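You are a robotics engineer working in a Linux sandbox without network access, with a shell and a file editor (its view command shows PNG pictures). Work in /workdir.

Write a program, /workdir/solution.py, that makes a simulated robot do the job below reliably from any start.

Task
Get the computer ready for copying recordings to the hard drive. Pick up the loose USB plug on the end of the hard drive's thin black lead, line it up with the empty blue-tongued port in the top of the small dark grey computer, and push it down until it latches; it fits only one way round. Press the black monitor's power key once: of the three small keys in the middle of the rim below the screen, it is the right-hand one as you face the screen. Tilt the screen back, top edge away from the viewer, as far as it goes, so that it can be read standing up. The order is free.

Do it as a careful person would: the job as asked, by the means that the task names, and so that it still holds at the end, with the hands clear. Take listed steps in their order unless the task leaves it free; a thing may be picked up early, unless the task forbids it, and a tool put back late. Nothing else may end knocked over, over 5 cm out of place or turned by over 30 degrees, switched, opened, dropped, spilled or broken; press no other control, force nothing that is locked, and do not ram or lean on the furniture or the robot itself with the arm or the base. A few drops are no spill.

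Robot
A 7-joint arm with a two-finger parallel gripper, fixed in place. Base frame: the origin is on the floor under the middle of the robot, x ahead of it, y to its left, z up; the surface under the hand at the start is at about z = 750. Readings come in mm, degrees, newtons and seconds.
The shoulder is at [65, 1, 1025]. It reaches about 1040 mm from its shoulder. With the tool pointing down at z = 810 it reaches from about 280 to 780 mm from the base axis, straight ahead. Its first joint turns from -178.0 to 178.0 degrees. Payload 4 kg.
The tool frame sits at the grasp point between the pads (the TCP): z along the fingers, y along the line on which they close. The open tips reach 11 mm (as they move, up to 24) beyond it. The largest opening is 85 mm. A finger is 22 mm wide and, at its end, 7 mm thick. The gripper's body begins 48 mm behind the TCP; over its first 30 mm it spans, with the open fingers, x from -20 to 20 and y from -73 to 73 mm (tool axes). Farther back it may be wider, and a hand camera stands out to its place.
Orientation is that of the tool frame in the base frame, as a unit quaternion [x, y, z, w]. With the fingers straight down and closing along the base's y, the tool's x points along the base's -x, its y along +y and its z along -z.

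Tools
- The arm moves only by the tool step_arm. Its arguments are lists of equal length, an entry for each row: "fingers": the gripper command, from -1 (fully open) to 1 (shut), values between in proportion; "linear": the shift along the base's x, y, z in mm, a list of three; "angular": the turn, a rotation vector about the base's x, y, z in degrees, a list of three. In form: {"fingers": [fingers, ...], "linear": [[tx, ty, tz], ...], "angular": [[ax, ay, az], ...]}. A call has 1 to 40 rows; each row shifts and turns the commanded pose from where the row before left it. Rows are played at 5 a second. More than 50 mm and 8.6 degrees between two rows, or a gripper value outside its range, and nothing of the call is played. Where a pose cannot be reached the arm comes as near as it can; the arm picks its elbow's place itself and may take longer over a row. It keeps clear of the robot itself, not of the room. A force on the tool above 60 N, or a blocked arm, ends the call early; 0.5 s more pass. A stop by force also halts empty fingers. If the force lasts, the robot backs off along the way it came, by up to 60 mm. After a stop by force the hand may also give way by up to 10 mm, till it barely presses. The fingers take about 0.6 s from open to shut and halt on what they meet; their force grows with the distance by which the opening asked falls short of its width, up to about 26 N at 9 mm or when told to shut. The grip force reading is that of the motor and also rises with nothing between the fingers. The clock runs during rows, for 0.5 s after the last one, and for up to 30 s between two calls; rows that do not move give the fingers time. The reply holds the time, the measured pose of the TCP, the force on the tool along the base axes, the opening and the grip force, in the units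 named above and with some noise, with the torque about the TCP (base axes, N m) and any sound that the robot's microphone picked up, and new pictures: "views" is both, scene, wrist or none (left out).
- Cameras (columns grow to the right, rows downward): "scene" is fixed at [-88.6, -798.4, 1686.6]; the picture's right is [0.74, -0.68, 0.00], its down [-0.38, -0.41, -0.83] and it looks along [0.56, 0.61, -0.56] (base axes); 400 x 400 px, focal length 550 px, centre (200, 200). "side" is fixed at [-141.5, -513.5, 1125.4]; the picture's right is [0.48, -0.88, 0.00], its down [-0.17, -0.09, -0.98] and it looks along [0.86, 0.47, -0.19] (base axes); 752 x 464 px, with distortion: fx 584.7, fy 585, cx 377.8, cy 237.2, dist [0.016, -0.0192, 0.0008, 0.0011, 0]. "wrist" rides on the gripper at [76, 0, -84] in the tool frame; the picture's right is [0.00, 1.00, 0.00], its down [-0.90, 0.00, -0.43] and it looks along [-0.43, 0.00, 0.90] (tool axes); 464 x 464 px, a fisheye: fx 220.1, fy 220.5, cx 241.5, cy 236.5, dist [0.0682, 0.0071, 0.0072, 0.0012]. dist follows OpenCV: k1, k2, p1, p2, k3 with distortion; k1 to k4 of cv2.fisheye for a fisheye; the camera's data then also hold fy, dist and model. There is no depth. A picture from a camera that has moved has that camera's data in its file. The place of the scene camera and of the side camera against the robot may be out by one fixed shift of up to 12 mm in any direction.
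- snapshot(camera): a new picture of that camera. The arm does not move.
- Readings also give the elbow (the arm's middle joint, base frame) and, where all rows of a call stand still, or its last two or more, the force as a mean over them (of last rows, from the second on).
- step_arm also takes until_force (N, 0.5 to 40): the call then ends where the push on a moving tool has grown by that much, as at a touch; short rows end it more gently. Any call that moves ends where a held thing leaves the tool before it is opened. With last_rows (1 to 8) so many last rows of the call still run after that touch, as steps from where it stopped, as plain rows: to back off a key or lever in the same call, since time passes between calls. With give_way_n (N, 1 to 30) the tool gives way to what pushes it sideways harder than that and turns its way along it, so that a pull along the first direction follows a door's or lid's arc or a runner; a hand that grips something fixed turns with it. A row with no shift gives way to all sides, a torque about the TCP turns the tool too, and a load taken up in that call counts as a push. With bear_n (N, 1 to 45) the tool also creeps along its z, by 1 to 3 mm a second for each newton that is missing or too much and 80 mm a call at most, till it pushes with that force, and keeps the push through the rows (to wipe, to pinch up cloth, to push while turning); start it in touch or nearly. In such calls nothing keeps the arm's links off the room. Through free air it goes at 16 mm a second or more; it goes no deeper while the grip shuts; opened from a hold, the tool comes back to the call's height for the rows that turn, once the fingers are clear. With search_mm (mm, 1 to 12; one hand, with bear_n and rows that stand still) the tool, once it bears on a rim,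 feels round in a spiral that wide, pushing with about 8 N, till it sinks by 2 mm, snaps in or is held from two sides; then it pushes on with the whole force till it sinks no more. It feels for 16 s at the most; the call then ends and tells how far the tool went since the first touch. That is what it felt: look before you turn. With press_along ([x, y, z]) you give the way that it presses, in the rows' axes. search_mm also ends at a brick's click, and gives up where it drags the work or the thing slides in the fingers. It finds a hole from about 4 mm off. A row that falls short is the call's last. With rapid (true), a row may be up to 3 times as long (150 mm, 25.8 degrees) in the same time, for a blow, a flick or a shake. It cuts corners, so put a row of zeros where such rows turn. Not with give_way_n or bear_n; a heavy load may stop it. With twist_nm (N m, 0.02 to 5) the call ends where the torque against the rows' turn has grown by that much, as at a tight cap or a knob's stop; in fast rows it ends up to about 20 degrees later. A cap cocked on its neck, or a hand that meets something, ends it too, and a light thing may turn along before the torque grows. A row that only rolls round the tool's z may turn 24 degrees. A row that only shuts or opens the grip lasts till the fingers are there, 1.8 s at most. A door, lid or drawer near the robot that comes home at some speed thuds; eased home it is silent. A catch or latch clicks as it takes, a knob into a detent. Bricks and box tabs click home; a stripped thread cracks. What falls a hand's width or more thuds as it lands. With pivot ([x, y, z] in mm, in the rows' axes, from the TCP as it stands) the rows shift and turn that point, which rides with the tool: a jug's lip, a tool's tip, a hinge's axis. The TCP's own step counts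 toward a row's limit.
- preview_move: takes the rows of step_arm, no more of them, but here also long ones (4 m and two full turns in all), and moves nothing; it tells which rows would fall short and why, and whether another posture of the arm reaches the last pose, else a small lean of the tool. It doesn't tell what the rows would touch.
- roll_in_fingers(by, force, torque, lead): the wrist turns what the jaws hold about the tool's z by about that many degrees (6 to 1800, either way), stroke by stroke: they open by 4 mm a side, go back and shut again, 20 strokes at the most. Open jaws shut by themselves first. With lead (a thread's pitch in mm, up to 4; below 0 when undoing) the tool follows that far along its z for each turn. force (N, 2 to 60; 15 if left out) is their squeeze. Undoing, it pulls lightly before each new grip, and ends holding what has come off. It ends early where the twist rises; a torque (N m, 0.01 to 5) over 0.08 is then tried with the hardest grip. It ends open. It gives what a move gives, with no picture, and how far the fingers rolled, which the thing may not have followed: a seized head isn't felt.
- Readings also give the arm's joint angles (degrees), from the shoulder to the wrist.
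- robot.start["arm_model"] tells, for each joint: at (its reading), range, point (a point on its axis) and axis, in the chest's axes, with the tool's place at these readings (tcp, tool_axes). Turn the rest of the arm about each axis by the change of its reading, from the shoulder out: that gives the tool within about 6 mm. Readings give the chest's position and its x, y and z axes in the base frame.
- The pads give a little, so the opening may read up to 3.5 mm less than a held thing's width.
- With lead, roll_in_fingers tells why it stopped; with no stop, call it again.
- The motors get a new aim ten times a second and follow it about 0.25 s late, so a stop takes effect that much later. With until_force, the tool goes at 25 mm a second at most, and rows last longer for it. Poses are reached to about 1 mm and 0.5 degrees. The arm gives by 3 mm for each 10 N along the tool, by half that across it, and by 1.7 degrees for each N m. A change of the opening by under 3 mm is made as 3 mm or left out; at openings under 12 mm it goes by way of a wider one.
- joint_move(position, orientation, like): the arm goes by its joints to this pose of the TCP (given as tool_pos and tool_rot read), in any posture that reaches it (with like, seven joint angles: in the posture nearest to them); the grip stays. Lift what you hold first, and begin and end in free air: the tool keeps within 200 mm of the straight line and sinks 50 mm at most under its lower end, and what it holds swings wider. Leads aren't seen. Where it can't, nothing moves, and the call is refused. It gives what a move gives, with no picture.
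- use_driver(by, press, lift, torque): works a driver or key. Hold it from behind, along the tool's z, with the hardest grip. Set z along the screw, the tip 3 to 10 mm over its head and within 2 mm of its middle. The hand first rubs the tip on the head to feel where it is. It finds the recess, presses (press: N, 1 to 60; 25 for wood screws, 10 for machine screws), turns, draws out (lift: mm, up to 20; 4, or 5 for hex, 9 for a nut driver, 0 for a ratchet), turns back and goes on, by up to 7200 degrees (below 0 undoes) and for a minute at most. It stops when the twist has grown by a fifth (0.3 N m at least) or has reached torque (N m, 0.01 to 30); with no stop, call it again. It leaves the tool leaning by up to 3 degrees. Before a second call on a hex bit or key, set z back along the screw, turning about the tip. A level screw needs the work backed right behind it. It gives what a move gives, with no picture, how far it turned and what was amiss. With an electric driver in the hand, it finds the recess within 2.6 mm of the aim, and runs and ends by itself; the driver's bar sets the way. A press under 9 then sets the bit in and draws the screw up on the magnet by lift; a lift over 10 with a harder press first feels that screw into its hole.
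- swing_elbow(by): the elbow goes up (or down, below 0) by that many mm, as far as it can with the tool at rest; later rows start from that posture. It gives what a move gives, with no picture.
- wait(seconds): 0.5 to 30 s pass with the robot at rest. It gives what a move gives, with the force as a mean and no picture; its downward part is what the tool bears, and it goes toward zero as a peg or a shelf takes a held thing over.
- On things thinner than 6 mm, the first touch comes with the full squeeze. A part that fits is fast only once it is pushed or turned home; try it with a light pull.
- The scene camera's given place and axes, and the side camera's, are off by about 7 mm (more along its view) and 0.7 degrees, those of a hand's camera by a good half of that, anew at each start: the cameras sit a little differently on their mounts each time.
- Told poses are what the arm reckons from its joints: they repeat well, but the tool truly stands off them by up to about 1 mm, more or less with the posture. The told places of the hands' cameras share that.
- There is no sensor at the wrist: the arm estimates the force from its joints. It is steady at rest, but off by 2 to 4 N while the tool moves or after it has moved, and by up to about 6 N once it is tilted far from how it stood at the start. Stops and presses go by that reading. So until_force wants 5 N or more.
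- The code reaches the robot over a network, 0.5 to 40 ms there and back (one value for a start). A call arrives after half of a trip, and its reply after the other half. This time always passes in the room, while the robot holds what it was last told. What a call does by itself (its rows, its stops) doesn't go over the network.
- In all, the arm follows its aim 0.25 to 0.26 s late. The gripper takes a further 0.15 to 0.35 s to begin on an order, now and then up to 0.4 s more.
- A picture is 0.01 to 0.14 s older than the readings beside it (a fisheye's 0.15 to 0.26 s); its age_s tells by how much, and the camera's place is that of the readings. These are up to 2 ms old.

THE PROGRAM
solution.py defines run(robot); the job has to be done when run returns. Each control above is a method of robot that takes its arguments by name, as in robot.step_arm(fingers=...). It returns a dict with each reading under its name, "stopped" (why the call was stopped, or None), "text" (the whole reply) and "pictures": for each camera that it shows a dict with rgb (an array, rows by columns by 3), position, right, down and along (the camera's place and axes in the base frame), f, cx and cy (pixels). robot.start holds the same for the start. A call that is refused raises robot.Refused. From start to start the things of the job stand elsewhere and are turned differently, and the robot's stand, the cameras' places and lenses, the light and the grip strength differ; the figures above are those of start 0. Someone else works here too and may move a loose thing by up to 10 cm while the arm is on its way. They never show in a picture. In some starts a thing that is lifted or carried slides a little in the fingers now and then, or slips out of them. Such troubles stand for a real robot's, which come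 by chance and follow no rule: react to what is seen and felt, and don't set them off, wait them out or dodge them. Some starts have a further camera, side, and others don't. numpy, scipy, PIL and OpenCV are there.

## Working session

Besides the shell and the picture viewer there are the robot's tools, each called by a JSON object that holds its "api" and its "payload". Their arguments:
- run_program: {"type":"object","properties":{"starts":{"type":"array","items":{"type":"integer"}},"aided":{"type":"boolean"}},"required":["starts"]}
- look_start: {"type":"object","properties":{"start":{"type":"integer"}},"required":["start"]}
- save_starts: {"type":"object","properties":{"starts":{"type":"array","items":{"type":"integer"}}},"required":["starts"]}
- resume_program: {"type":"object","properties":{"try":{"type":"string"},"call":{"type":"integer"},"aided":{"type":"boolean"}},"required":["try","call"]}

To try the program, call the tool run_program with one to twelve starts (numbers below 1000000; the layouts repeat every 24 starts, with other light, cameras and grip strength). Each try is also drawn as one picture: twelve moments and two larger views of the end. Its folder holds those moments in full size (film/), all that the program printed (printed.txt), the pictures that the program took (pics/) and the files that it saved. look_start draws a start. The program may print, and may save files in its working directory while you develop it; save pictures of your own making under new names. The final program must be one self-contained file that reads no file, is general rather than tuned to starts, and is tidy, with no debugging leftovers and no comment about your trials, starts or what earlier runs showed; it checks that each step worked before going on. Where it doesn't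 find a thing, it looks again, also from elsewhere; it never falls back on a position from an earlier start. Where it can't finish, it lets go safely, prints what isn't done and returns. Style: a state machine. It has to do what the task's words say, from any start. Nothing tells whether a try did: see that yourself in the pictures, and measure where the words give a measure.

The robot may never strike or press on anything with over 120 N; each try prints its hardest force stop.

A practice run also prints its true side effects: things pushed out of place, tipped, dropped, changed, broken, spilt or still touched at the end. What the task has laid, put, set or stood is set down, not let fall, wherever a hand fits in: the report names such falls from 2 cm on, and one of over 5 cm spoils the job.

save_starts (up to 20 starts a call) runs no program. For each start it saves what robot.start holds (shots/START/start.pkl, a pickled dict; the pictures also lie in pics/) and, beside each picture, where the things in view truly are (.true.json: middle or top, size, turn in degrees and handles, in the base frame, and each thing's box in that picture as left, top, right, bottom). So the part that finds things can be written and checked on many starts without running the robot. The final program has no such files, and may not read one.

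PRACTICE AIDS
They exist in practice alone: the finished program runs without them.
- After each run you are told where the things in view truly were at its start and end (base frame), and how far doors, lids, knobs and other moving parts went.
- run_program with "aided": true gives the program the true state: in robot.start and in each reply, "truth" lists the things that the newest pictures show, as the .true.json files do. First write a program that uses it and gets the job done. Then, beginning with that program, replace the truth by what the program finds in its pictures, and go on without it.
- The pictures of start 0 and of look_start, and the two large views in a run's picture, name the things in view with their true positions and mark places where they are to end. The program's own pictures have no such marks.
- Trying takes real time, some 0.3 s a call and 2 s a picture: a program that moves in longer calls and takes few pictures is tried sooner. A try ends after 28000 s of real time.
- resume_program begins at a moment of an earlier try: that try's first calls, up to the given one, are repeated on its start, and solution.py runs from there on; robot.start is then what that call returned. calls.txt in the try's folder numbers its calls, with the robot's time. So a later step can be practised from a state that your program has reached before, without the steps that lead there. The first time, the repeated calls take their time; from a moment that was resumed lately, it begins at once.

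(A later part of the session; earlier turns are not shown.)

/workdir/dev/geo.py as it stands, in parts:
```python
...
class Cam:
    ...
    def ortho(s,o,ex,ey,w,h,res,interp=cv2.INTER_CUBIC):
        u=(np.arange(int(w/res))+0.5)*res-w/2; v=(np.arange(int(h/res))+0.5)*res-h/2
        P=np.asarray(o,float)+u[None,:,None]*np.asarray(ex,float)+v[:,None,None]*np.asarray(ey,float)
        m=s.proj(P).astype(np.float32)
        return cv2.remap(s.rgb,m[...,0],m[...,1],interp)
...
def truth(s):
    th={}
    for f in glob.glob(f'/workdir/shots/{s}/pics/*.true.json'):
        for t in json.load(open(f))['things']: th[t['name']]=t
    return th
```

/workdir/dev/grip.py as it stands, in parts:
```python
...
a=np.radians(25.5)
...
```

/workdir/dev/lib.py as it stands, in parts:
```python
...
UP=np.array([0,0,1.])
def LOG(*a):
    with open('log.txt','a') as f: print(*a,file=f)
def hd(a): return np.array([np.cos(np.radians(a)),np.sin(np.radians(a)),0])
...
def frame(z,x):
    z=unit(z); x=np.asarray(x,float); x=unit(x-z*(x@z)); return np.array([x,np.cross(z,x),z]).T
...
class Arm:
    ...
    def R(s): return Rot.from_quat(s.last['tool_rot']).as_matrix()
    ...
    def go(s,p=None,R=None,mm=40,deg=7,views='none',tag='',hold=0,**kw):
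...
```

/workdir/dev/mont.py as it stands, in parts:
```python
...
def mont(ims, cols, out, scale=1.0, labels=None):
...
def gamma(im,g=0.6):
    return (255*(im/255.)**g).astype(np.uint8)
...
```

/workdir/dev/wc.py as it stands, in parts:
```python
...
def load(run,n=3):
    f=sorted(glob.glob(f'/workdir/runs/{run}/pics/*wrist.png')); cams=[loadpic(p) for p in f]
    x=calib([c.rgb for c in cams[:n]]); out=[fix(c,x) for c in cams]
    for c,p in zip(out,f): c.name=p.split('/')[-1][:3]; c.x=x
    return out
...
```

```bash
cd /workdir; cat dev/geo.py dev/wc.py dev/grip.py dev/pm.py dev/mont.py dev/lg.sh dev/kin.py
```

```text
import numpy as np, cv2, json, pickle, glob
from scipy.spatial.transform import Rotation as Rot
class Cam:
    def __init__(s,p):
        s.p=p; s.pos=np.array(p['position'],float)
        R=np.array([p['right'],p['down'],p['along']],float).T
        u,_,vt=np.linalg.svd(R); s.R=u@vt
        s.fx=p['f']; s.fy=p.get('fy',p['f']); s.cx=p['cx']; s.cy=p['cy']
        s.dist=np.array(p.get('dist',[0,0,0,0,0]),float); s.model=p.get('model','pin'); s.rgb=p.get('rgb')
    def proj(s,P):
        Q=(np.asarray(P,float)-s.pos)@s.R
        x,y,z=Q[...,0],Q[...,1],Q[...,2]
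        if s.model=='fisheye':
            r=np.hypot(x,y)+1e-12; th=np.arctan2(r,z); k=s.dist; t2=th*th
            d=th*(1+t2*(k[0]+t2*(k[1]+t2*(k[2]+t2*k[3]))))
            a,b=x/r*d,y/r*d
        else:
            a,b=x/z,y/z; k=s.dist; r2=a*a+b*b
            m=1+r2*(k[0]+r2*(k[1]+r2*k[4]))
            a,b=a*m+2*k[2]*a*b+k[3]*(r2+2*a*a), b*m+k[2]*(r2+2*b*b)+2*k[3]*a*b
        return np.stack([s.cx+s.fx*a,s.cy+s.fy*b],-1)
    def ray(s,uv):
        uv=np.asarray(uv,float); a=(uv[...,0]-s.cx)/s.fx; b=(uv[...,1]-s.cy)/s.fy; k=s.dist
        if s.model=='fisheye':
            d=np.hypot(a,b)+1e-12; th=d.copy()
            for _ in range(12):
                t2=th*th; th=th-(th*(1+t2*(k[0]+t2*(k[1]+t2*(k[2]+t2*k[3]))))-d)/(1+t2*(3*k[0]+t2*(5*k[1]+t2*(7*k[2]+9*t2*k[3]))))
            v=np.stack([a/d*np.sin(th),b/d*np.sin(th),np.cos(th)],-1)
        else:
            x,y=a,b
            for _ in range(8):
                r2=x*x+y*y; m=1+r2*(k[0]+r2*(k[1]+r2*k[4]))
                x,y=(a-2*k[2]*x*y-k[3]*(r2+2*x*x))/m,(b-k[2]*(r2+2*y*y)-2*k[3]*x*y)/m
            v=np.stack([x,y,np.ones_like(x)],-1); v/=np.linalg.norm(v,axis=-1,keepdims=True)
        return v@s.R.T
    def hit(s,uv,p0,n):
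        r=s.ray(uv); n=np.asarray(n,float); t=((np.asarray(p0,float)-s.pos)@n)/(r@n)
        return s.pos+r*t[...,None]
    def ortho(s,o,ex,ey,w,h,res,interp=cv2.INTER_CUBIC):
        u=(np.arange(int(w/res))+0.5)*res-w/2; v=(np.arange(int(h/res))+0.5)*res-h/2
        P=np.asarray(o,float)+u[None,:,None]*np.asarray(ex,float)+v[:,None,None]*np.asarray(ey,float)
        m=s.proj(P).astype(np.float32)
        return cv2.remap(s.rgb,m[...,0],m[...,1],interp)
def loadpic(path):
    p=json.load(open(path.replace('.png','.json'))); p['rgb']=cv2.imread(path)[...,::-1].copy(); return Cam(p)
def start(s): return pickle.load(open(f'/workdir/shots/{s}/start.pkl','rb'))
def truth(s):
    th={}
    for f in glob.glob(f'/workdir/shots/{s}/pics/*.true.json'):
        for t in json.load(open(f))['things']: th[t['name']]=t
    return th
import sys,glob,time; sys.path.insert(0,'/workdir/dev')
from geo import *; from mont import *
import grip
from scipy.optimize import least_squares
np.set_printoptions(suppress=True,linewidth=200)
HOLES=np.array([[18,-29.95,-54],[18,-24.2,-60.65],[18,29.95,-54],[18,24.2,-60.65]])
def calib(rgbs):
    g=np.mean([r.astype(np.float32).mean(2) for r in rgbs],0); h,v=grip.find(g,HOLES)
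    return least_squares(lambda x:np.r_[(grip.cam(x).proj(HOLES)-h).ravel()/.4,x[3:]/.25],np.zeros(6)).x
def fix(c,x):
    d=Cam(c.p); d.cx-=.5; d.cy-=.5; d.pos=c.pos+c.R@x[:3]; d.R=c.R@Rot.from_rotvec(np.radians(x[3:6])).as_matrix(); return d
def load(run,n=3):
    f=sorted(glob.glob(f'/workdir/runs/{run}/pics/*wrist.png')); cams=[loadpic(p) for p in f]
    x=calib([c.rgb for c in cams[:n]]); out=[fix(c,x) for c in cams]
    for c,p in zip(out,f): c.name=p.split('/')[-1][:3]; c.x=x
    return out
def hd(a): return np.array([np.cos(np.radians(a)),np.sin(np.radians(a)),0])
def peak(c,P,ex,ey,fn,w=16,res=.25):
    im=c.ortho(P,ex,ey,w,w,res).astype(np.float32); v=cv2.GaussianBlur(fn(im),(0,0),2); v=np.maximum(v-(np.median(v)+v.max())/2,0); n=v.shape[0]
    g=(np.arange(n)+.5)*res-w/2; return P+ex*(v.sum(0)@g)/v.sum()+ey*(v.sum(1)@g)/v.sum()
def tri(cs,Ps):
    A=np.zeros((3,3));b=np.zeros(3)
    for c,P in zip(cs,Ps):
        d=P-c.pos; L=np.linalg.norm(d); d/=L; M=(np.eye(3)-np.outer(d,d))/L**2; A+=M;b+=M@c.pos
    return np.linalg.solve(A,b)
import sys,glob,time; sys.path.insert(0,'/workdir/dev')
from geo import *; from mont import *
from scipy.optimize import least_squares
from scipy import ndimage as ni
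np.set_printoptions(suppress=True,linewidth=200)
base=dict(start(0)['pictures']['wrist']); base['cx']-=.5; base['cy']-=.5
a=np.radians(25.5)
base.update(position=[76,0,-84],right=[0,1,0],down=[-np.cos(a),0,-np.sin(a)],along=[-np.sin(a),0,np.cos(a)])
def cam(x):
    c=Cam(base); c.pos=c.pos+c.R@x[:3]; c.R=c.R@Rot.from_rotvec(np.radians(x[3:6])).as_matrix(); return c
def link(op):
    y=37-(85.4-op)/2; return np.array([y,np.sqrt(57.49**2-y*y)])
def holes(m,op):
    l=link(op)/57.49; n=np.array([l[1],-l[0]]); P=[]
    for sg in(-1,1):
        for s in m[1:3]:
            q=np.array([13.2,-77.5+m[4]])+s*l+m[3]*n; P.append([m[0],sg*q[0],q[1]])
    return np.array(P)
def blobs(g):
    g=np.log(g+8.); return cv2.GaussianBlur(g,(0,0),4.5)-cv2.GaussianBlur(g,(0,0),1.8)
def find(g,P):
    b=blobs(g); c=cam(np.zeros(6))
    G=np.stack(np.meshgrid(np.arange(-14,14.1,.7),np.arange(-14,14.1,.7),np.arange(-24,24.1,1.5),indexing='ij'),-1).reshape(-1,3)
    uv=c.proj(P[None]-(G@c.R.T)[:,None]); v=ni.map_coordinates(b,[uv[...,1],uv[...,0]],order=1)
    sc=np.minimum(v,0.15).sum(1)+v.min(1); k=sc.argmax(); out=[]
    for u,w in np.round(uv[k]).astype(int):
        p=b[w-4:w+5,u-4:u+5]; j,i=np.unravel_index(p.argmax(),p.shape); u+=i-4; w+=j-4
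        out.append([u+.5*(b[w,u-1]-b[w,u+1])/(b[w,u-1]-2*b[w,u]+b[w,u+1]),w+.5*(b[w-1,u]-b[w+1,u])/(b[w-1,u]-2*b[w,u]+b[w+1,u])])
    return np.array(out),v[k]
if __name__=='__main__':
    c=cam(np.array([.7,.5,-8,-.2,.2,0]))
    for xh in(14,16,18,20):
        P=c.hit([(142,362),(153.5,383.5),(334.5,363),(323,384)],[xh,0,0],[1,0,0]); print(xh,P[:,1:].round(1).tolist())
import sys,glob; sys.path.insert(0,'/workdir/dev')
from mont import *
# usage: pm.py run cam first last [cols] [scale]
run,cam,a,b=sys.argv[1],sys.argv[2],int(sys.argv[3]),int(sys.argv[4])
cols=int(sys.argv[5]) if len(sys.argv)>5 else 4; sc=float(sys.argv[6]) if len(sys.argv)>6 else 1
f=sorted(glob.glob(f'/workdir/runs/{run}/pics/*{cam}.png'))[a:b]
mont([gamma(cv2.imread(x),0.7) for x in f],cols,'/workdir/view/a.png',sc,[x.split('/')[-1][:-4] for x in f])
import sys, cv2, numpy as np
def mont(ims, cols, out, scale=1.0, labels=None):
    ims=[cv2.resize(i,None,fx=scale,fy=scale,interpolation=cv2.INTER_CUBIC if scale>1 else cv2.INTER_AREA) for i in ims]
    h=max(i.shape[0] for i in ims); w=max(i.shape[1] for i in ims)
    rows=(len(ims)+cols-1)//cols
    M=np.zeros((rows*h,cols*w,3),np.uint8)
    for k,i in enumerate(ims):
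        if i.ndim==2: i=cv2.cvtColor(i,cv2.COLOR_GRAY2BGR)
        i=i.copy()
        if labels: cv2.putText(i,str(labels[k]),(3,14),0,0.5,(0,255,255),1)
        M[k//cols*h:k//cols*h+i.shape[0],k%cols*w:k%cols*w+i.shape[1]]=i
    cv2.imwrite(out,M)
def gamma(im,g=0.6):
    return (255*(im/255.)**g).astype(np.uint8)
if __name__=='__main__':
    for cam in ['scene','wrist','side']:
        for j in range(2):
            ss=range(12*j,12*j+12)
            mont([cv2.imread(f'shots/{s}/pics/000_{cam}.png') for s in ss],4 if cam!='side' else 3,f'view/{cam}{j}.png',1.0 if cam!='side' else 0.8,list(ss))
sed -e "s/'name': 'hard drive plug', //; s/'size': \[15.0, 8.0, 46.0\], //; s/ el \[.*\]//" /workdir/runs/$1/log.txt | grep -v '^    err' | cut -c1-${2:-210}
import numpy as np
from scipy.spatial.transform import Rotation as Rot
class Kin:
    def __init__(s,st):
        m=st['arm_model']; s.at=np.array(m['at']); s.rng=np.array(m['range']); c=np.array(st['chest position'])
        s.pt=np.array(m['point'])+c; s.ax=np.array(m['axis']); s.ax/=np.linalg.norm(s.ax,axis=1,keepdims=True)
        s.tcp=np.array(m['tcp'])+c; s.R0=np.array(m['tool_axes']).T
    def fk(s,q):
        R=np.eye(3); t=np.zeros(3); pts=[]; axs=[]
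        for i in range(7):
            pts.append(R@s.pt[i]+t); axs.append(R@s.ax[i])
            Ri=Rot.from_rotvec(s.ax[i]*np.radians(q[i]-s.at[i])).as_matrix()
            t=t+R@(s.pt[i]-Ri@s.pt[i]); R=R@Ri
        return R@s.tcp+t,R@s.R0,np.array(pts),np.array(axs)
    def ik(s,p,R,q,it=100):
        q=np.array(q,float)
        for _ in range(it):
            p1,R1,pts,axs=s.fk(q)
            e=np.r_[(p-p1)/300,Rot.from_matrix(R@R1.T).as_rotvec()]
            if np.linalg.norm(e)<1e-4: break
            J=np.vstack([np.cross(axs,p1-pts).T/300,axs.T])
            dq=J.T@np.linalg.solve(J@J.T+1e-3*np.eye(6),e)
            dq*=min(1,0.3/np.abs(dq).max())
            q=np.clip(q+np.degrees(dq),s.rng[:,0],s.rng[:,1])
        return q,np.linalg.norm(e[:3])*300,np.degrees(np.linalg.norm(e[3:]))
```

```bash
cd /workdir; sh dev/lg.sh 006_start0 260 | head -70; python dev/pm.py 006_start0 wrist 0 12 4 0.8; ls runs/006_start0 runs/006_start0/pics | head -80
```

```text
 t 0.9 [375.6, -25.3, 1240.5] F [1.3, -0.6, -0.5] T [0.07, 0.34, 0.08] o 85.2 0.1 q [110.0, -25.4, 71.6, 69.4, 26.9, 116.1, 152.4] 
jm t 17.5 [380.8, -59.8, 1239.7] F [0.5, 2.3, -0.7] T [-0.38, 0.16, 0.03] o 85.2 0.0 q [-2.7, 3.9, 9.1, 66.7, -0.6, 109.5, -162.9] 
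 t 19.6 [398.8, -99.9, 949.7] F [-1.5, -0.2, -0.5] T [0.06, -0.12, 0.3] o 85.2 0.0 q [-12.0, 12.8, 5.6, 111.3, -1.4, 56.2, -156.2] 
 t 21.1 [443.2, -159.5, 830.1] F [0.2, -1.9, -1.1] T [0.3, 0.15, 0.15] o 35.7 0.1 q [-18.0, 31.1, 6.6, 110.4, -5.5, 38.7, -146.5] 
 t 22.8 [443.5, -158.4, 777.3] F [0.7, -0.7, 1.1] T [0.05, 0.25, 0.2] o 35.7 0.1 q [-19.4, 37.4, 4.6, 112.5, -5.6, 30.0, -146.6] 
closed t 24.9 [443.4, -158.4, 777.2] F [0.3, -0.7, 1.0] T [0.02, 0.19, 0.15] o 8.1 25.6 q [-19.4, 37.4, 4.7, 112.6, -5.6, 30.0, -146.5] 
    TRUTH {'centre': [442.0, -158.0, 758.0], 'yaw': -120.0, 'tilt': 90, 'foot_top_z': [750.0, 765.0]} {}
 t 26.1 [442.9, -159.2, 800.2] F [-0.3, -1.3, -0.5] T [0.28, 0.08, -0.02] o 8.1 25.4 q [-19.1, 34.7, 5.3, 111.4, -5.6, 34.3, -146.4] 
    TRUTH {'centre': [441.0, -158.0, 781.0], 'yaw': -54.0, 'tilt': 90, 'foot_top_z': [773.0, 788.0]} {}
 t 28.8 [449.5, -0.1, 800.0] F [0.6, 0.2, -0.9] T [0.06, 0.11, 0.14] o 8.1 26.1 q [8.1, 32.8, 11.5, 116.5, -12.1, 31.8, -158.3] 
    TRUTH {'centre': [448.0, 0.0, 780.0], 'yaw': 47.0, 'tilt': 91, 'foot_top_z': [772.0, 789.0]} {'external hard drive': [690.0, -25.0, 758.0]}
 t 30.3 [450.3, 0.5, 777.4] F [0.0, 0.6, 2.1] T [0.08, -0.04, 0.23] o 8.1 25.4 q [7.2, 35.8, 10.4, 117.2, -13.3, 28.1, -156.8] 
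 t 32.4 [450.3, 0.5, 777.4] F [-0.1, 0.6, 1.2] T [0.07, -0.03, 0.23] o 35.1 0.1 q [7.2, 35.8, 10.4, 117.2, -13.3, 28.1, -156.8] 
    TRUTH {'centre': [437.0, 1.0, 757.0], 'yaw': 77.0, 'tilt': 90, 'foot_top_z': [750.0, 765.0]} {'external hard drive': [690.0, -25.0, 758.0]}
 t 34.1 [449.6, 0.0, 837.6] F [-0.6, -2.2, -0.9] T [0.36, 0.04, -0.12] o 35.1 0.1 q [9.9, 28.2, 14.0, 114.8, -11.0, 38.2, -158.8] 
    TRUTH {'centre': [432.0, 1.0, 757.0], 'yaw': -145.0, 'tilt': 90, 'foot_top_z': [750.0, 765.0]} {'external hard drive': [690.0, -25.0, 758.0]}
 t 35.4 [430.5, 0.5, 950.4] F [1.2, 0.3, -0.8] T [-0.01, 0.22, -0.02] o 35.1 0.1 q [14.5, 14.9, 18.1, 108.8, -5.3, 57.1, -163.7] 
 t 38.5 [430.4, 0.2, 949.5] F [-2.2, -1.5, -1.3] T [0.24, -0.18, 0.05] o 35.1 0.0 q [-0.3, 14.6, -0.1, 108.8, -0.1, 56.2, -79.7] 
 t 41.8 [430.6, 0.1, 949.9] F [-0.1, -1.0, 0.3] T [0.16, 0.03, 0.11] o 35.1 0.1 q [-12.9, 15.6, -15.4, 108.1, 4.2, 56.7, 5.2] 
    TRUTH {'centre': [432.0, 1.0, 757.0], 'yaw': -145.0, 'tilt': 90, 'foot_top_z': [750.0, 765.0]} {'external hard drive': [690.0, -25.0, 758.0]}
 t 43.4 [463.6, 7.4, 832.7] F [-1.4, 1.2, -1.0] T [-0.27, -0.05, 0.24] o 35.1 0.2 q [-3.8, 43.9, -11.2, 89.0, 9.9, 70.2, -1.5] 
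    TRUTH {'centre': [432.0, 1.0, 757.0], 'yaw': -145.0, 'tilt': 90, 'foot_top_z': [750.0, 765.0]} {'external hard drive': [690.0, -25.0, 758.0]}
 t 45.5 [441.6, 1.7, 778.5] F [0.1, 0.7, 0.4] T [-0.12, -0.05, 0.23] o 35.1 0.3 q [-4.7, 47.4, -11.6, 95.6, 12.3, 60.6, -3.1] 
closed t 47.8 [441.8, 2.4, 779.4] F [0.9, 0.6, -1.2] T [-0.03, 0.25, 0.08] o 0.0 19.0 q [-4.8, 47.3, -11.8, 95.7, 12.2, 60.5, -2.9] stopped in row 6: the held thing left the tool; the commanded pose is now the measured one
    TRUTH {'centre': [411.0, -4.0, 760.0], 'yaw': -88.0, 'tilt': 101, 'foot_top_z': [748.0, 773.0]} {'external hard drive': [690.0, -25.0, 758.0]}
TIP [-22.30024744  -0.42430627  32.62304716]
 t 49.5 [441.9, 2.3, 859.9] F [-0.7, 0.9, -0.6] T [-0.16, 0.0, 0.2] o 0.0 18.5 q [-5.6, 39.2, -12.9, 92.9, 10.2, 71.0, -1.1] 
    TRUTH {'centre': [408.0, 0.0, 757.0], 'yaw': -69.0, 'tilt': 90, 'foot_top_z': [750.0, 765.0]} {'external hard drive': [690.0, -25.0, 758.0]}
 t 54.4 [620.7, 145.4, 960.5] F [-0.2, -1.0, 2.2] T [0.38, 0.65, 0.14] o 0.0 18.8 q [81.3, 60.5, 77.4, 129.5, 14.1, -30.2, -73.2] 
    TRUTH {'centre': [408.0, 0.0, 757.0], 'yaw': -69.0, 'tilt': 90, 'foot_top_z': [750.0, 765.0]} {'external hard drive': [690.0, -25.0, 758.0]}
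 t 60.1 [893.3, 242.0, 932.4] F [0.1, 1.0, 1.0] T [0.15, 0.61, -0.01] o 0.0 18.5 q [50.4, 69.4, 55.3, 67.8, 17.7, 3.4, -74.8] 
    TRUTH {'centre': [408.0, 0.0, 757.0], 'yaw': -69.0, 'tilt': 90, 'foot_top_z': [750.0, 765.0]} {'external hard drive': [690.0, -25.0, 758.0]}
 t 61.6 [892.6, 243.3, 915.6] F [1.0, -0.4, 1.6] T [0.22, 0.58, 0.27] o 0.0 18.7 q [51.0, 71.6, 56.6, 68.0, 16.5, 2.4, -75.9] 
    TRUTH {'centre': [408.0, 0.0, 757.0], 'yaw': -69.0, 'tilt': 90, 'foot_top_z': [750.0, 765.0]} {'external hard drive': [690.0, -25.0, 758.0]}
 t 65.2 [892.8, 243.4, 901.2] F [1.0, -0.9, -1.2] T [0.29, 0.4, 0.35] o 0.0 18.7 q [51.6, 74.0, 58.3, 67.8, 15.1, 2.2, -77.1] 
    TEXT ["joints allow a turn about the tool's z of: [180.0, -310.0]"]
    TRUTH {'centre': [408.0, 0.0, 757.0], 'yaw': -69.0, 'tilt': 90, 'foot_top_z': [750.0, 765.0]} {'external hard drive': [690.0, -25.0, 758.0]}
 t 82.5 [889.3, 241.1, 899.4] F [3.9, -2.1, 6.5] T [0.4, 0.1, 0.39] o 0.0 18.4 q [52.7, 75.0, 60.3, 69.4, 13.3, 0.3, -77.5] 
    TEXT ['mean force: [2.5, -2.09, 6.72]', "joints allow a turn about the tool's z of: [280.0, -360.0]", 'the tool went since the first touch: [-3.3, -1.9, -0.1]']
    TRUTH {'centre': [408.0, 0.0, 757.0], 'yaw': -69.0, 'tilt': 90, 'foot_top_z': [750.0, 765.0]} {'external hard drive': [690.0, -25.0, 758.0]}
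runs/006_start0:
calls.txt
film
film.png
log.txt
pics
printed.txt
solution.py

runs/006_start0/pics:
000_scene.json
000_scene.png
000_side.json
000_side.png
000_wrist.json
000_wrist.png
001_wrist.json
001_wrist.png
005_wrist.json
005_wrist.png
008_wrist.json
008_wrist.png
009_wrist.json
009_wrist.png
010_scene.json
010_scene.png
010_wrist.json
010_wrist.png
012_wrist.json
012_wrist.png
013_wrist.json
013_wrist.png
015_side.json
015_side.png
018_wrist.json
018_wrist.png
020_wrist.json
020_wrist.png
021_wrist.json
021_wrist.png
022_wrist.json
022_wrist.png
024_side.json
024_side.png
025_wrist.json
025_wrist.png
026_scene.json
026_scene.png
026_wrist.json
026_wrist.png
027_scene.json
027_scene.png
027_wrist.json
027_wrist.png
028_side.json
028_side.png
029_wrist.json
029_wrist.png
030_wrist.json
030_wrist.png
032_scene.json
032_scene.png
032_wrist.json
032_wrist.png
```

View /workdir/view/a.png

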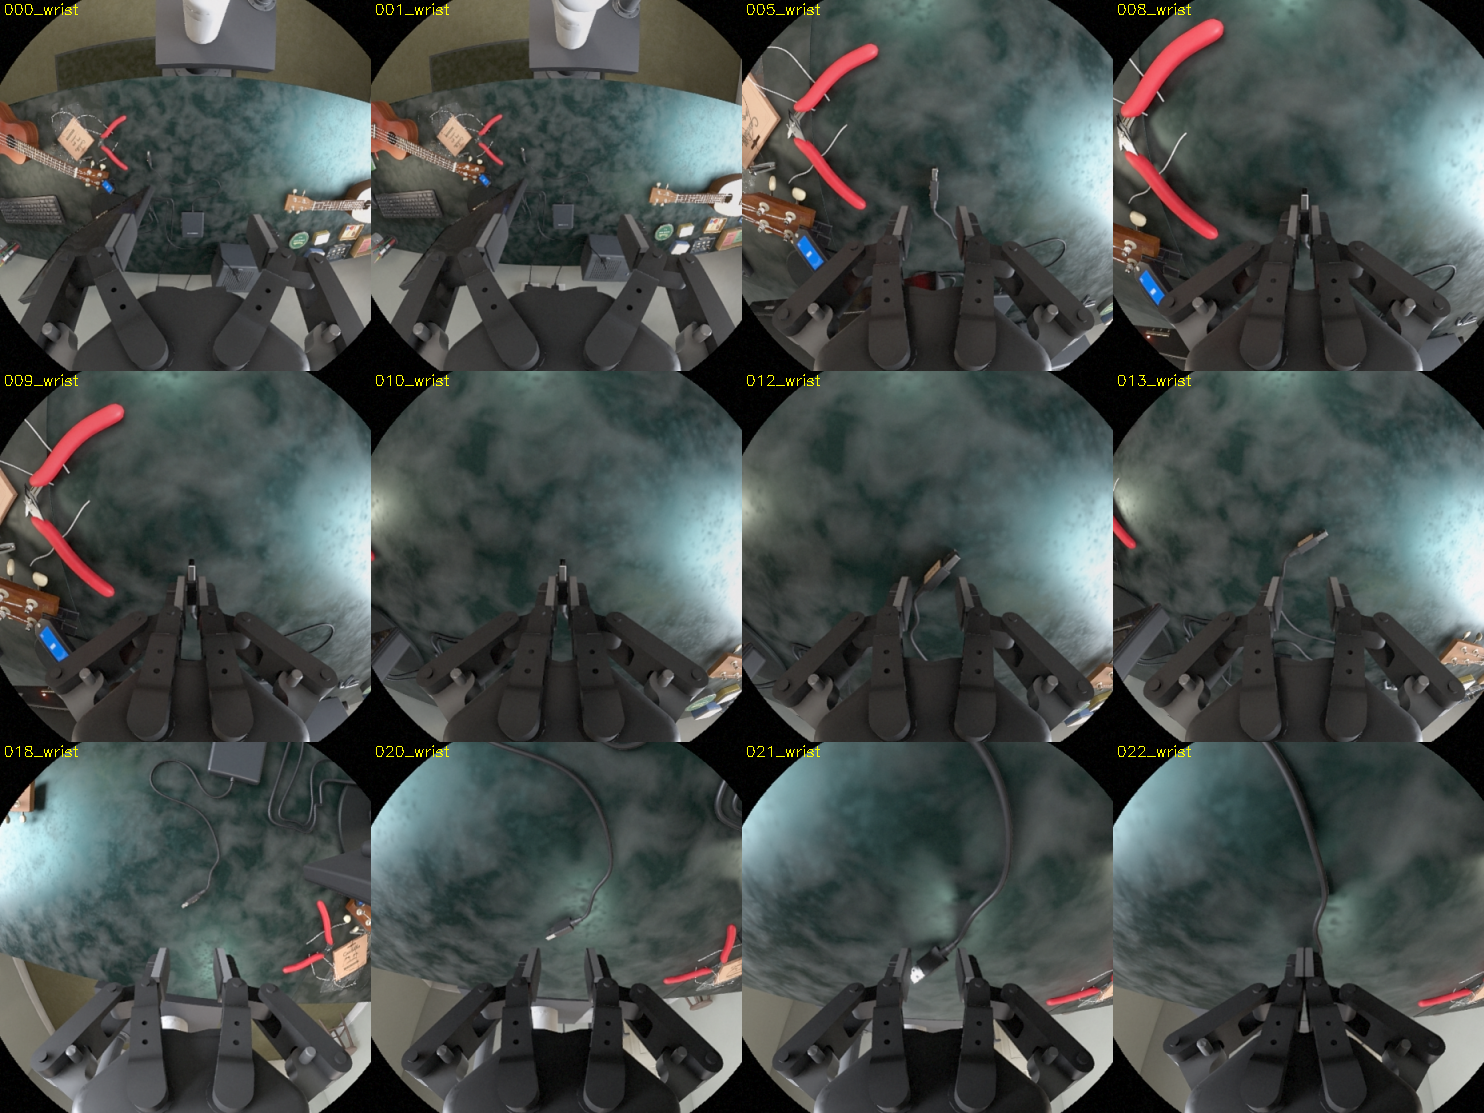

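View /workdir/start0/pics/000_side.png

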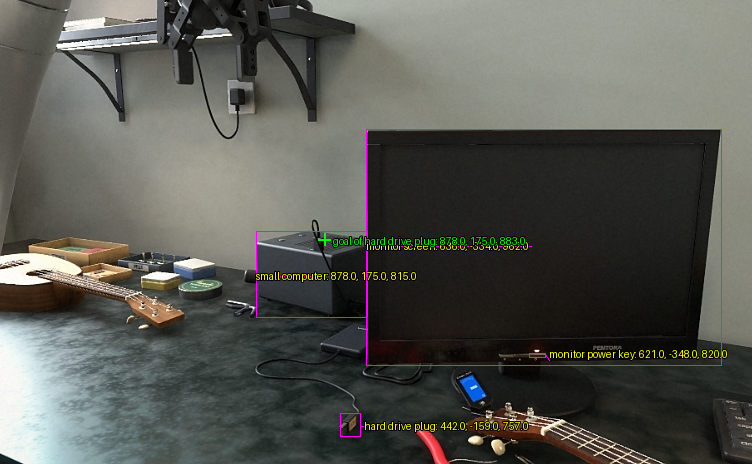

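```bash
cd /workdir; cat > /tmp/a.py <<'E'
import sys; sys.path.insert(0,'/workdir/dev')
from wc import *
cs=load('006_start0',2); D={c.name:c for c in cs}
ims=[];lab=[]
for n,P in [('005',(442,-159)),('012',(437,1)),('013',(432,1)),('018',(432,1)),('020',(432,1)),('021',(432,1))]:
    c=D[n]; im=c.ortho([P[0],P[1],757.5],[0,-1,0],[-1,0,0],80,80,.2)
    ims.append(gamma(im[...,::-1],.6)); lab.append(n+' '+str(c.pos.round()))
mont(ims,3,'view/a.png',1,lab)
E
python /tmp/a.py; cat runs/006_start0/calls.txt | cut -c1-120 | head -40
```

```text
1 0.9 s step_arm
2 17.5 s joint_move
3 19.6 s step_arm
4 21.1 s step_arm
5 22.8 s step_arm
6 24.9 s step_arm
7 26.1 s step_arm
8 28.8 s step_arm
9 30.3 s step_arm
10 32.4 s step_arm
11 34.1 s step_arm
12 34.1 s snapshot
13 35.4 s step_arm
14 38.5 s step_arm
15 41.8 s step_arm
16 43.4 s step_arm
17 45.5 s step_arm
18 47.8 s step_arm
19 47.8 s snapshot
20 49.5 s step_arm
21 54.4 s step_arm
22 60.1 s step_arm
23 60.1 s snapshot
24 61.6 s step_arm
25 65.2 s step_arm
26 82.5 s step_arm
```

View /workdir/view/a.png

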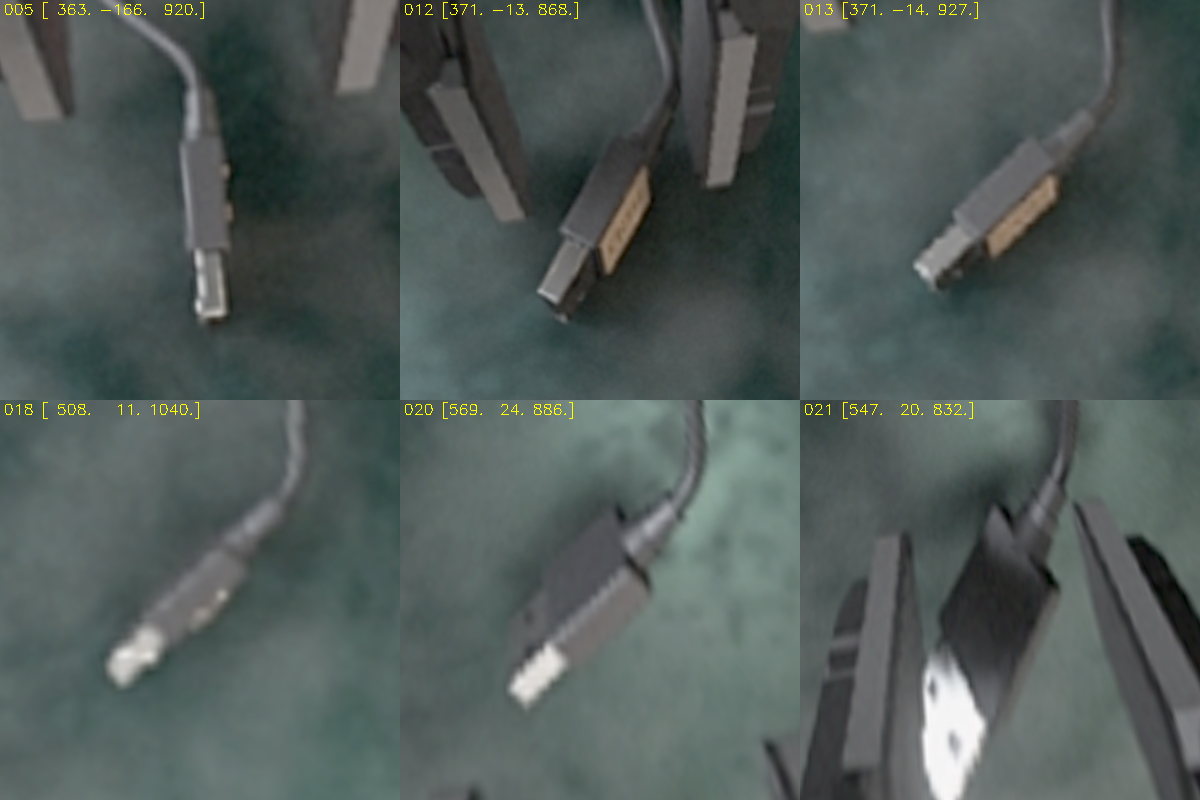

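```bash
cd /workdir; cat > solution.py <<'E'
import sys, pickle; sys.path.insert(0,'/workdir/dev')
from lib import *
def g(mm): return 1-2*mm/85
def run(robot):
    a=Arm(robot); a.grip=g(35)
    def tr(n='hard drive plug'):
        t={t['name']:t for t in a.last['truth']}; LOG('    TRUTH',t.get(n),{k:t[k].get('centre') for k in t if 'external' in k}); return t.get(n)
    def txt(): LOG('    TEXT',[l for l in a.last['text'].split('\n') if l.split(':')[0] not in('time','tool_pos','tool_rot','contact_force','ft_torque','opening','finger_force','joint angles','elbow','chest position','chest axes')])
    import geo
    cc=geo.truth(0)['small computer']; c=np.array(cc['centre'])
    ex=hd(cc['yaw']); ey=hd(cc['yaw']+90); port=c+65*UP-27.2*ex-69.5*ey; h=-ex; LOG(port,cc)
    t=hd(136)
    b=np.radians(68); z=np.cos(b)*t-np.sin(b)*UP; x=-np.cos(b)*UP-np.sin(b)*t; R=frame(z,x)
    tip=np.array([432,1,0])+23*t
    corner=tip-34*t+751.2*UP; G=corner-R@[11,0,24.5]
    a.go(G-60*z,R,views='wrist',hold=1); tr()
    a.go(G,R,mm=8,views='wrist'); a.grip=1; a.go(hold=5,views='wrist',tag='closed'); tr(); robot.snapshot(camera='side')
    TIP=a.R.T@(tip+757.5*UP-a.p); LOG('TIP',TIP)
    a.go(a.p+80*UP,mm=15,views='wrist'); tr()
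    Ri=frame(-np.cos(b)*UP+np.sin(b)*h,np.cos(b)*h+np.sin(b)*UP)
    a.go(np.array([620,port[1]*.6,960]),Ri,mm=15,deg=5,views='both'); tr()
    a.go(port+30*UP-Ri@TIP,Ri,mm=12,views='both',hold=1); tr(); robot.snapshot(camera='side')
    a.go(port+3*UP-Ri@TIP,Ri,mm=5,views='wrist',hold=1); tr()
    a.go(port-12*UP-Ri@TIP,Ri,mm=1,until_force=8,views='wrist'); txt(); tr()
    a.go(hold=10,bear_n=20,search_mm=4,press_along=[0,0,-1],views='both'); txt(); tr()
E
```

```text
(no output)
```

{"api": "resume_program", "payload": {"try": "006_start0", "call": 15, "aided": true}}

```text
start 0: the program ran to its end; ended at 84 s after 11 calls; force stops 0; side effects: computer is still touched; picture: runs/007_start0/film.png
truly, at the start (base frame, mm): hard drive plug middle [442.0, -159.0, 757.0], turned 33.0 degrees; small computer middle [878.0, 175.0, 815.0], turned 172.0 degrees; monitor power key middle [621.0, -348.0, 820.0], slid to -0.0 (shut 0.0, open 1.0); monitor screen middle [636.0, -334.0, 962.0], turned to 0.0 degrees (shut -15.0, open 4.0)
truly, at the end (base frame, mm): hard drive plug middle [432.0, 1.0, 757.0], turned -145.0 degrees; small computer middle [878.0, 175.0, 815.0], turned 172.0 degrees; monitor power key middle [628.0, -344.0, 816.0], slid to -0.0 (shut 0.0, open 1.0); monitor screen middle [634.0, -335.0, 960.0], turned to 4.0 degrees (shut -15.0, open 4.0); video plug middle [799.0, 125.0, 895.0], turned 172.0 degrees; ukulele capo middle [732.0, 292.0, 755.0], turned -90.0 degrees; capo lever middle [739.0, 265.0, 755.0], turned to 0.0 degrees (shut 0.0, open -24.0); stubby screwdriver middle [925.0, 370.0, 766.0], turned -65.0 degrees; wax tin lid middle [785.0, 435.0, 768.0], turned -90.0 degrees; wax tin middle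 [785.0, 435.0, 760.0], turned -90.0 degrees; computer cord middle [913.0, -10.0, 796.0]; polishing sponge middle [785.0, 560.0, 764.0]; spruce ukulele e string tuning peg middle [548.0, 339.0, 765.0], turned to 0.0 degrees (shut 0.0, open 360.0); wiping sponge middle [900.0, 570.0, 766.0]; spruce ukulele a string tuning peg middle [548.0, 373.0, 774.0], turned to 0.0 degrees (shut 0.0, open 360.0); external hard drive middle [690.0, -25.0, 758.0], turned -90.0 degrees
truly, parts that move: monitor power key slides from 0 (shut) to 1 (open) mm: -0 at the start, -0 to -0 on the way, -0 at the end; monitor screen turns from -15 (shut) to 4 (open) degrees: 0 at the start, 0 to 4 on the way, 4 at the end; pliers handle turns from 0 (shut) to 62 (open) degrees: -0 at the start, -0 to -0 on the way, 0 at the end; tuner display turns from -150 (shut) to 150 (open) degrees: -0 at the start, -0 to -0 on the way, -0 at the end; tuner power button slides from 0 (shut) to 1 (open) mm: -0 at the start, -0 to -0 on the way, -0 at the end; mahogany ukulele c string tuning peg turns from 0 (shut) to 360 (open) degrees: -0 at the start, -0 to -0 on the way, -0 at the end; mahogany ukulele g string tuning peg turns from 0 (shut) to 360 (open) degrees: -0 at the start, -0 to -0 on the way, -0 at the end; monitor dimmer key slides from 0 (shut) to 1 (open) mm: -0 at the start, -0 to -0 on the way, -0 at the end
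```

```bash
cd /workdir; sh dev/lg.sh 007_start0 260 | head -70; python dev/pm.py 007_start0 wrist 0 12 4 0.8
```

```text
[914.60782199 240.03812243 880.        ] {'name': 'small computer', 'centre': [878.0, 175.0, 815.0], 'size': [170.0, 220.0, 130.0], 'yaw': 172.0, 'tilt': 0, 'foot_top_z': [750.0, 880.0], 'box': [169, 150, 259, 220]}
 t 44.4 [456.6, -19.2, 834.7] F [-1.2, 0.6, -0.3] T [0.01, -0.17, 0.13] o 35.1 0.1 q [-14.2, 40.3, -3.6, 95.4, -10.5, 63.5, -26.6] 
    TRUTH {'centre': [432.0, 1.0, 757.0], 'yaw': -145.0, 'tilt': 90, 'foot_top_z': [750.0, 765.0]} {'external hard drive': [690.0, -25.0, 758.0]}
 t 45.9 [462.0, -14.7, 822.9] F [0.6, -0.5, -0.8] T [0.04, 0.01, 0.18] o 35.1 0.0 q [-14.4, 40.5, -5.2, 97.2, -9.9, 59.1, -26.7] stopped in row 5: the arm was blocked (forearm on something outside); the commanded pose is now the measured one
closed t 48.0 [461.5, -13.6, 824.2] F [1.1, 1.9, -0.1] T [-0.34, 0.18, 0.18] o 0.0 19.0 q [-14.2, 40.2, -5.1, 97.5, -9.7, 58.9, -27.0] 
    TRUTH {'centre': [432.0, 1.0, 757.0], 'yaw': -145.0, 'tilt': 90, 'foot_top_z': [750.0, 765.0]} {'external hard drive': [690.0, -25.0, 758.0]}
TIP [-28.82205851  10.49405995  81.01321077]
 t 49.7 [461.1, -13.7, 903.6] F [0.0, 0.6, -2.2] T [0.03, 0.14, 0.06] o 0.0 19.7 q [-14.0, 32.9, -4.8, 93.1, -9.6, 70.4, -28.9] 
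    TRUTH {'centre': [432.0, 1.0, 757.0], 'yaw': -145.0, 'tilt': 90, 'foot_top_z': [750.0, 765.0]} {'external hard drive': [690.0, -25.0, 758.0]}
 t 54.2 [620.8, 144.1, 961.0] F [0.3, -1.5, 2.2] T [0.37, 0.64, 0.14] o 0.0 18.8 q [82.7, 66.6, 84.5, 129.5, 27.8, -33.2, -89.7] 
    TRUTH {'centre': [432.0, 1.0, 757.0], 'yaw': -145.0, 'tilt': 90, 'foot_top_z': [750.0, 765.0]} {'external hard drive': [690.0, -25.0, 758.0]}
 t 59.3 [851.6, 258.8, 966.9] F [0.5, -0.5, 1.7] T [0.12, 0.72, 0.22] o 0.0 19.6 q [56.4, 64.1, 56.3, 75.2, 35.1, 4.1, -90.7] 
    TRUTH {'centre': [432.0, 1.0, 757.0], 'yaw': -145.0, 'tilt': 90, 'foot_top_z': [750.0, 765.0]} {}
 t 61.3 [852.6, 259.3, 939.9] F [-0.9, -0.6, 1.1] T [0.26, 0.58, 0.32] o 0.0 19.8 q [57.2, 68.0, 58.7, 75.5, 32.9, 2.0, -92.6] 
    TRUTH {'centre': [432.0, 1.0, 757.0], 'yaw': -145.0, 'tilt': 90, 'foot_top_z': [750.0, 765.0]} {}
 t 64.8 [852.3, 259.4, 925.4] F [-0.5, -0.4, -0.4] T [0.27, 0.35, 0.38] o 0.0 19.3 q [57.3, 69.7, 59.2, 75.4, 32.1, 1.5, -93.0] 
    TEXT ["joints allow a turn about the tool's z of: [190.0, -310.0]", 'hardest press of base, trunk or arm so far: 67 N', 'stops so far: 1']
    TRUTH {'centre': [432.0, 1.0, 757.0], 'yaw': -145.0, 'tilt': 90, 'foot_top_z': [750.0, 765.0]} {}
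 t 83.5 [852.0, 255.3, 899.5] F [5.3, -2.5, 8.3] T [0.03, 0.28, 0.09] o 0.0 15.8 q [58.7, 74.7, 63.6, 77.1, 25.5, -3.1, -92.0] 
    TEXT ['mean force: [0.09, -0.45, 7.17]', "joints allow a turn about the tool's z of: [210.0, -360.0]", 'the tool went since the first touch: [-0.6, -3.8, -0.1]', 'hardest press of base, trunk or arm so far: 67 N', 'stops so far: 1']
    TRUTH {'centre': [432.0, 1.0, 757.0], 'yaw': -145.0, 'tilt': 90, 'foot_top_z': [750.0, 765.0]} {'external hard drive': [690.0, -25.0, 758.0]}
```

View /workdir/runs/007_start0/film.png

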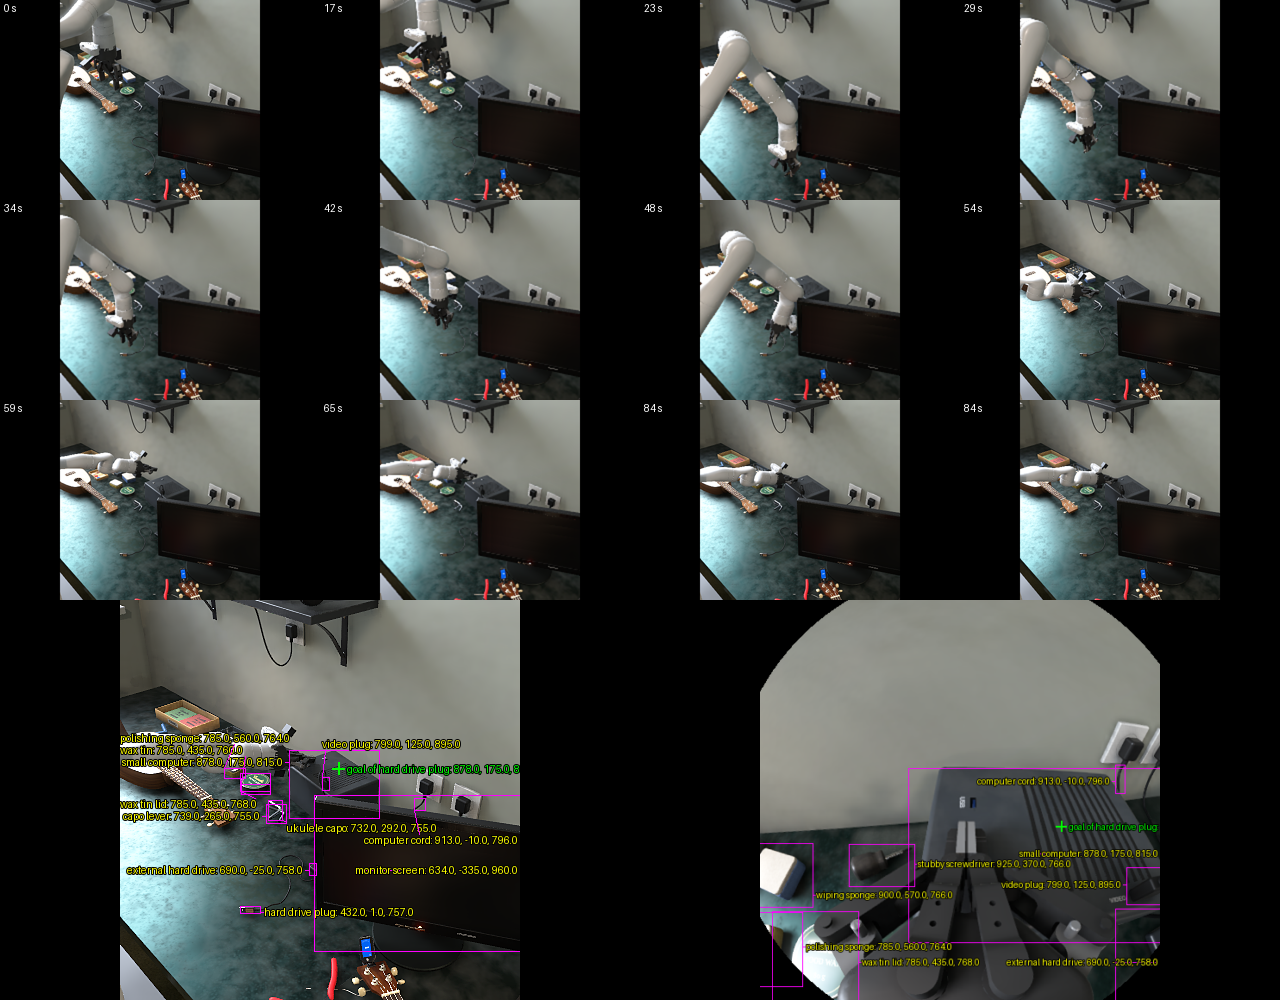

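```bash
cd /workdir; cat > /tmp/a.py <<'E'
import sys; sys.path.insert(0,'/workdir/dev')
from wc import *
ims=[];lab=[]
for s in (0,17,23):
    cs=load(f'004_start{s}',2); P=truth(s)['hard drive plug']['centre']
    for i in (0,2,3,7,8):
        c=cs[i]; im=c.ortho([P[0],P[1],763],[0,-1,0],[-1,0,0],140,140,.5)
        ims.append(gamma(im[...,::-1],.6)); lab.append(str(i)+' '+str((c.pos-P).round()))
mont(ims,5,'view/a.png',1,lab)
for s in range(24):
    t=truth(s); c=t['small computer']; ex=hd(c['yaw']); ey=hd(c['yaw']+90); port=np.array(c['centre'])-27.2*ex-69.5*ey
    print(s,c['yaw'],port[:2].round(),t['hard drive plug']['centre'],t.get('external hard drive',{}).get('centre'))
E
python /tmp/a.py
```

```text
0 172.0 [915. 240.] [442.0, -159.0, 757.0] None
1 -179.0 [921. 194.] [442.0, -159.0, 757.0] None
2 -98.0 [822. 169.] [442.0, -159.0, 757.0] None
3 -98.0 [816. 148.] [442.0, -159.0, 757.0] None
4 166.0 [939. 203.] [442.0, -159.0, 757.0] None
5 178.0 [881. 129.] [442.0, -209.0, 757.0] None
6 -174.0 [921. 114.] [442.0, -209.0, 757.0] None
7 180.0 [877. 116.] [442.0, -159.0, 757.0] None
8 -175.0 [914. 171.] [442.0, -159.0, 757.0] None
9 -82.0 [813. 143.] [442.0, -159.0, 757.0] None
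10 179.0 [961. 158.] [442.0, -159.0, 757.0] None
11 -176.0 [910. 204.] [442.0, -159.0, 757.0] None
12 -123.0 [ 627. -418.] [236.0, -460.0, 757.0] None
13 -173.0 [942. 203.] [442.0, -159.0, 757.0] None
14 -177.0 [917. 131.] [442.0, -209.0, 757.0] None
15 -100.0 [828. 114.] [442.0, -159.0, 757.0] [690.0, -25.0, 758.0]
16 -103.0 [834. 120.] [442.0, -159.0, 757.0] None
17 -74.0 [824. 101.] [442.0, -159.0, 757.0] [690.0, -25.0, 758.0]
18 -92.0 [741. 363.] [442.0, 41.0, 757.0] None
19 172.0 [954. 196.] [442.0, -159.0, 757.0] None
20 -165.0 [924. 234.] [442.0, -159.0, 757.0] None
21 -95.0 [838. 191.] [442.0, -209.0, 757.0] None
22 -88.0 [705. 146.] [442.0, -159.0, 757.0] [690.0, -25.0, 758.0]
23 -141.0 [ 665. -497.] [200.0, -495.0, 757.0] None
```

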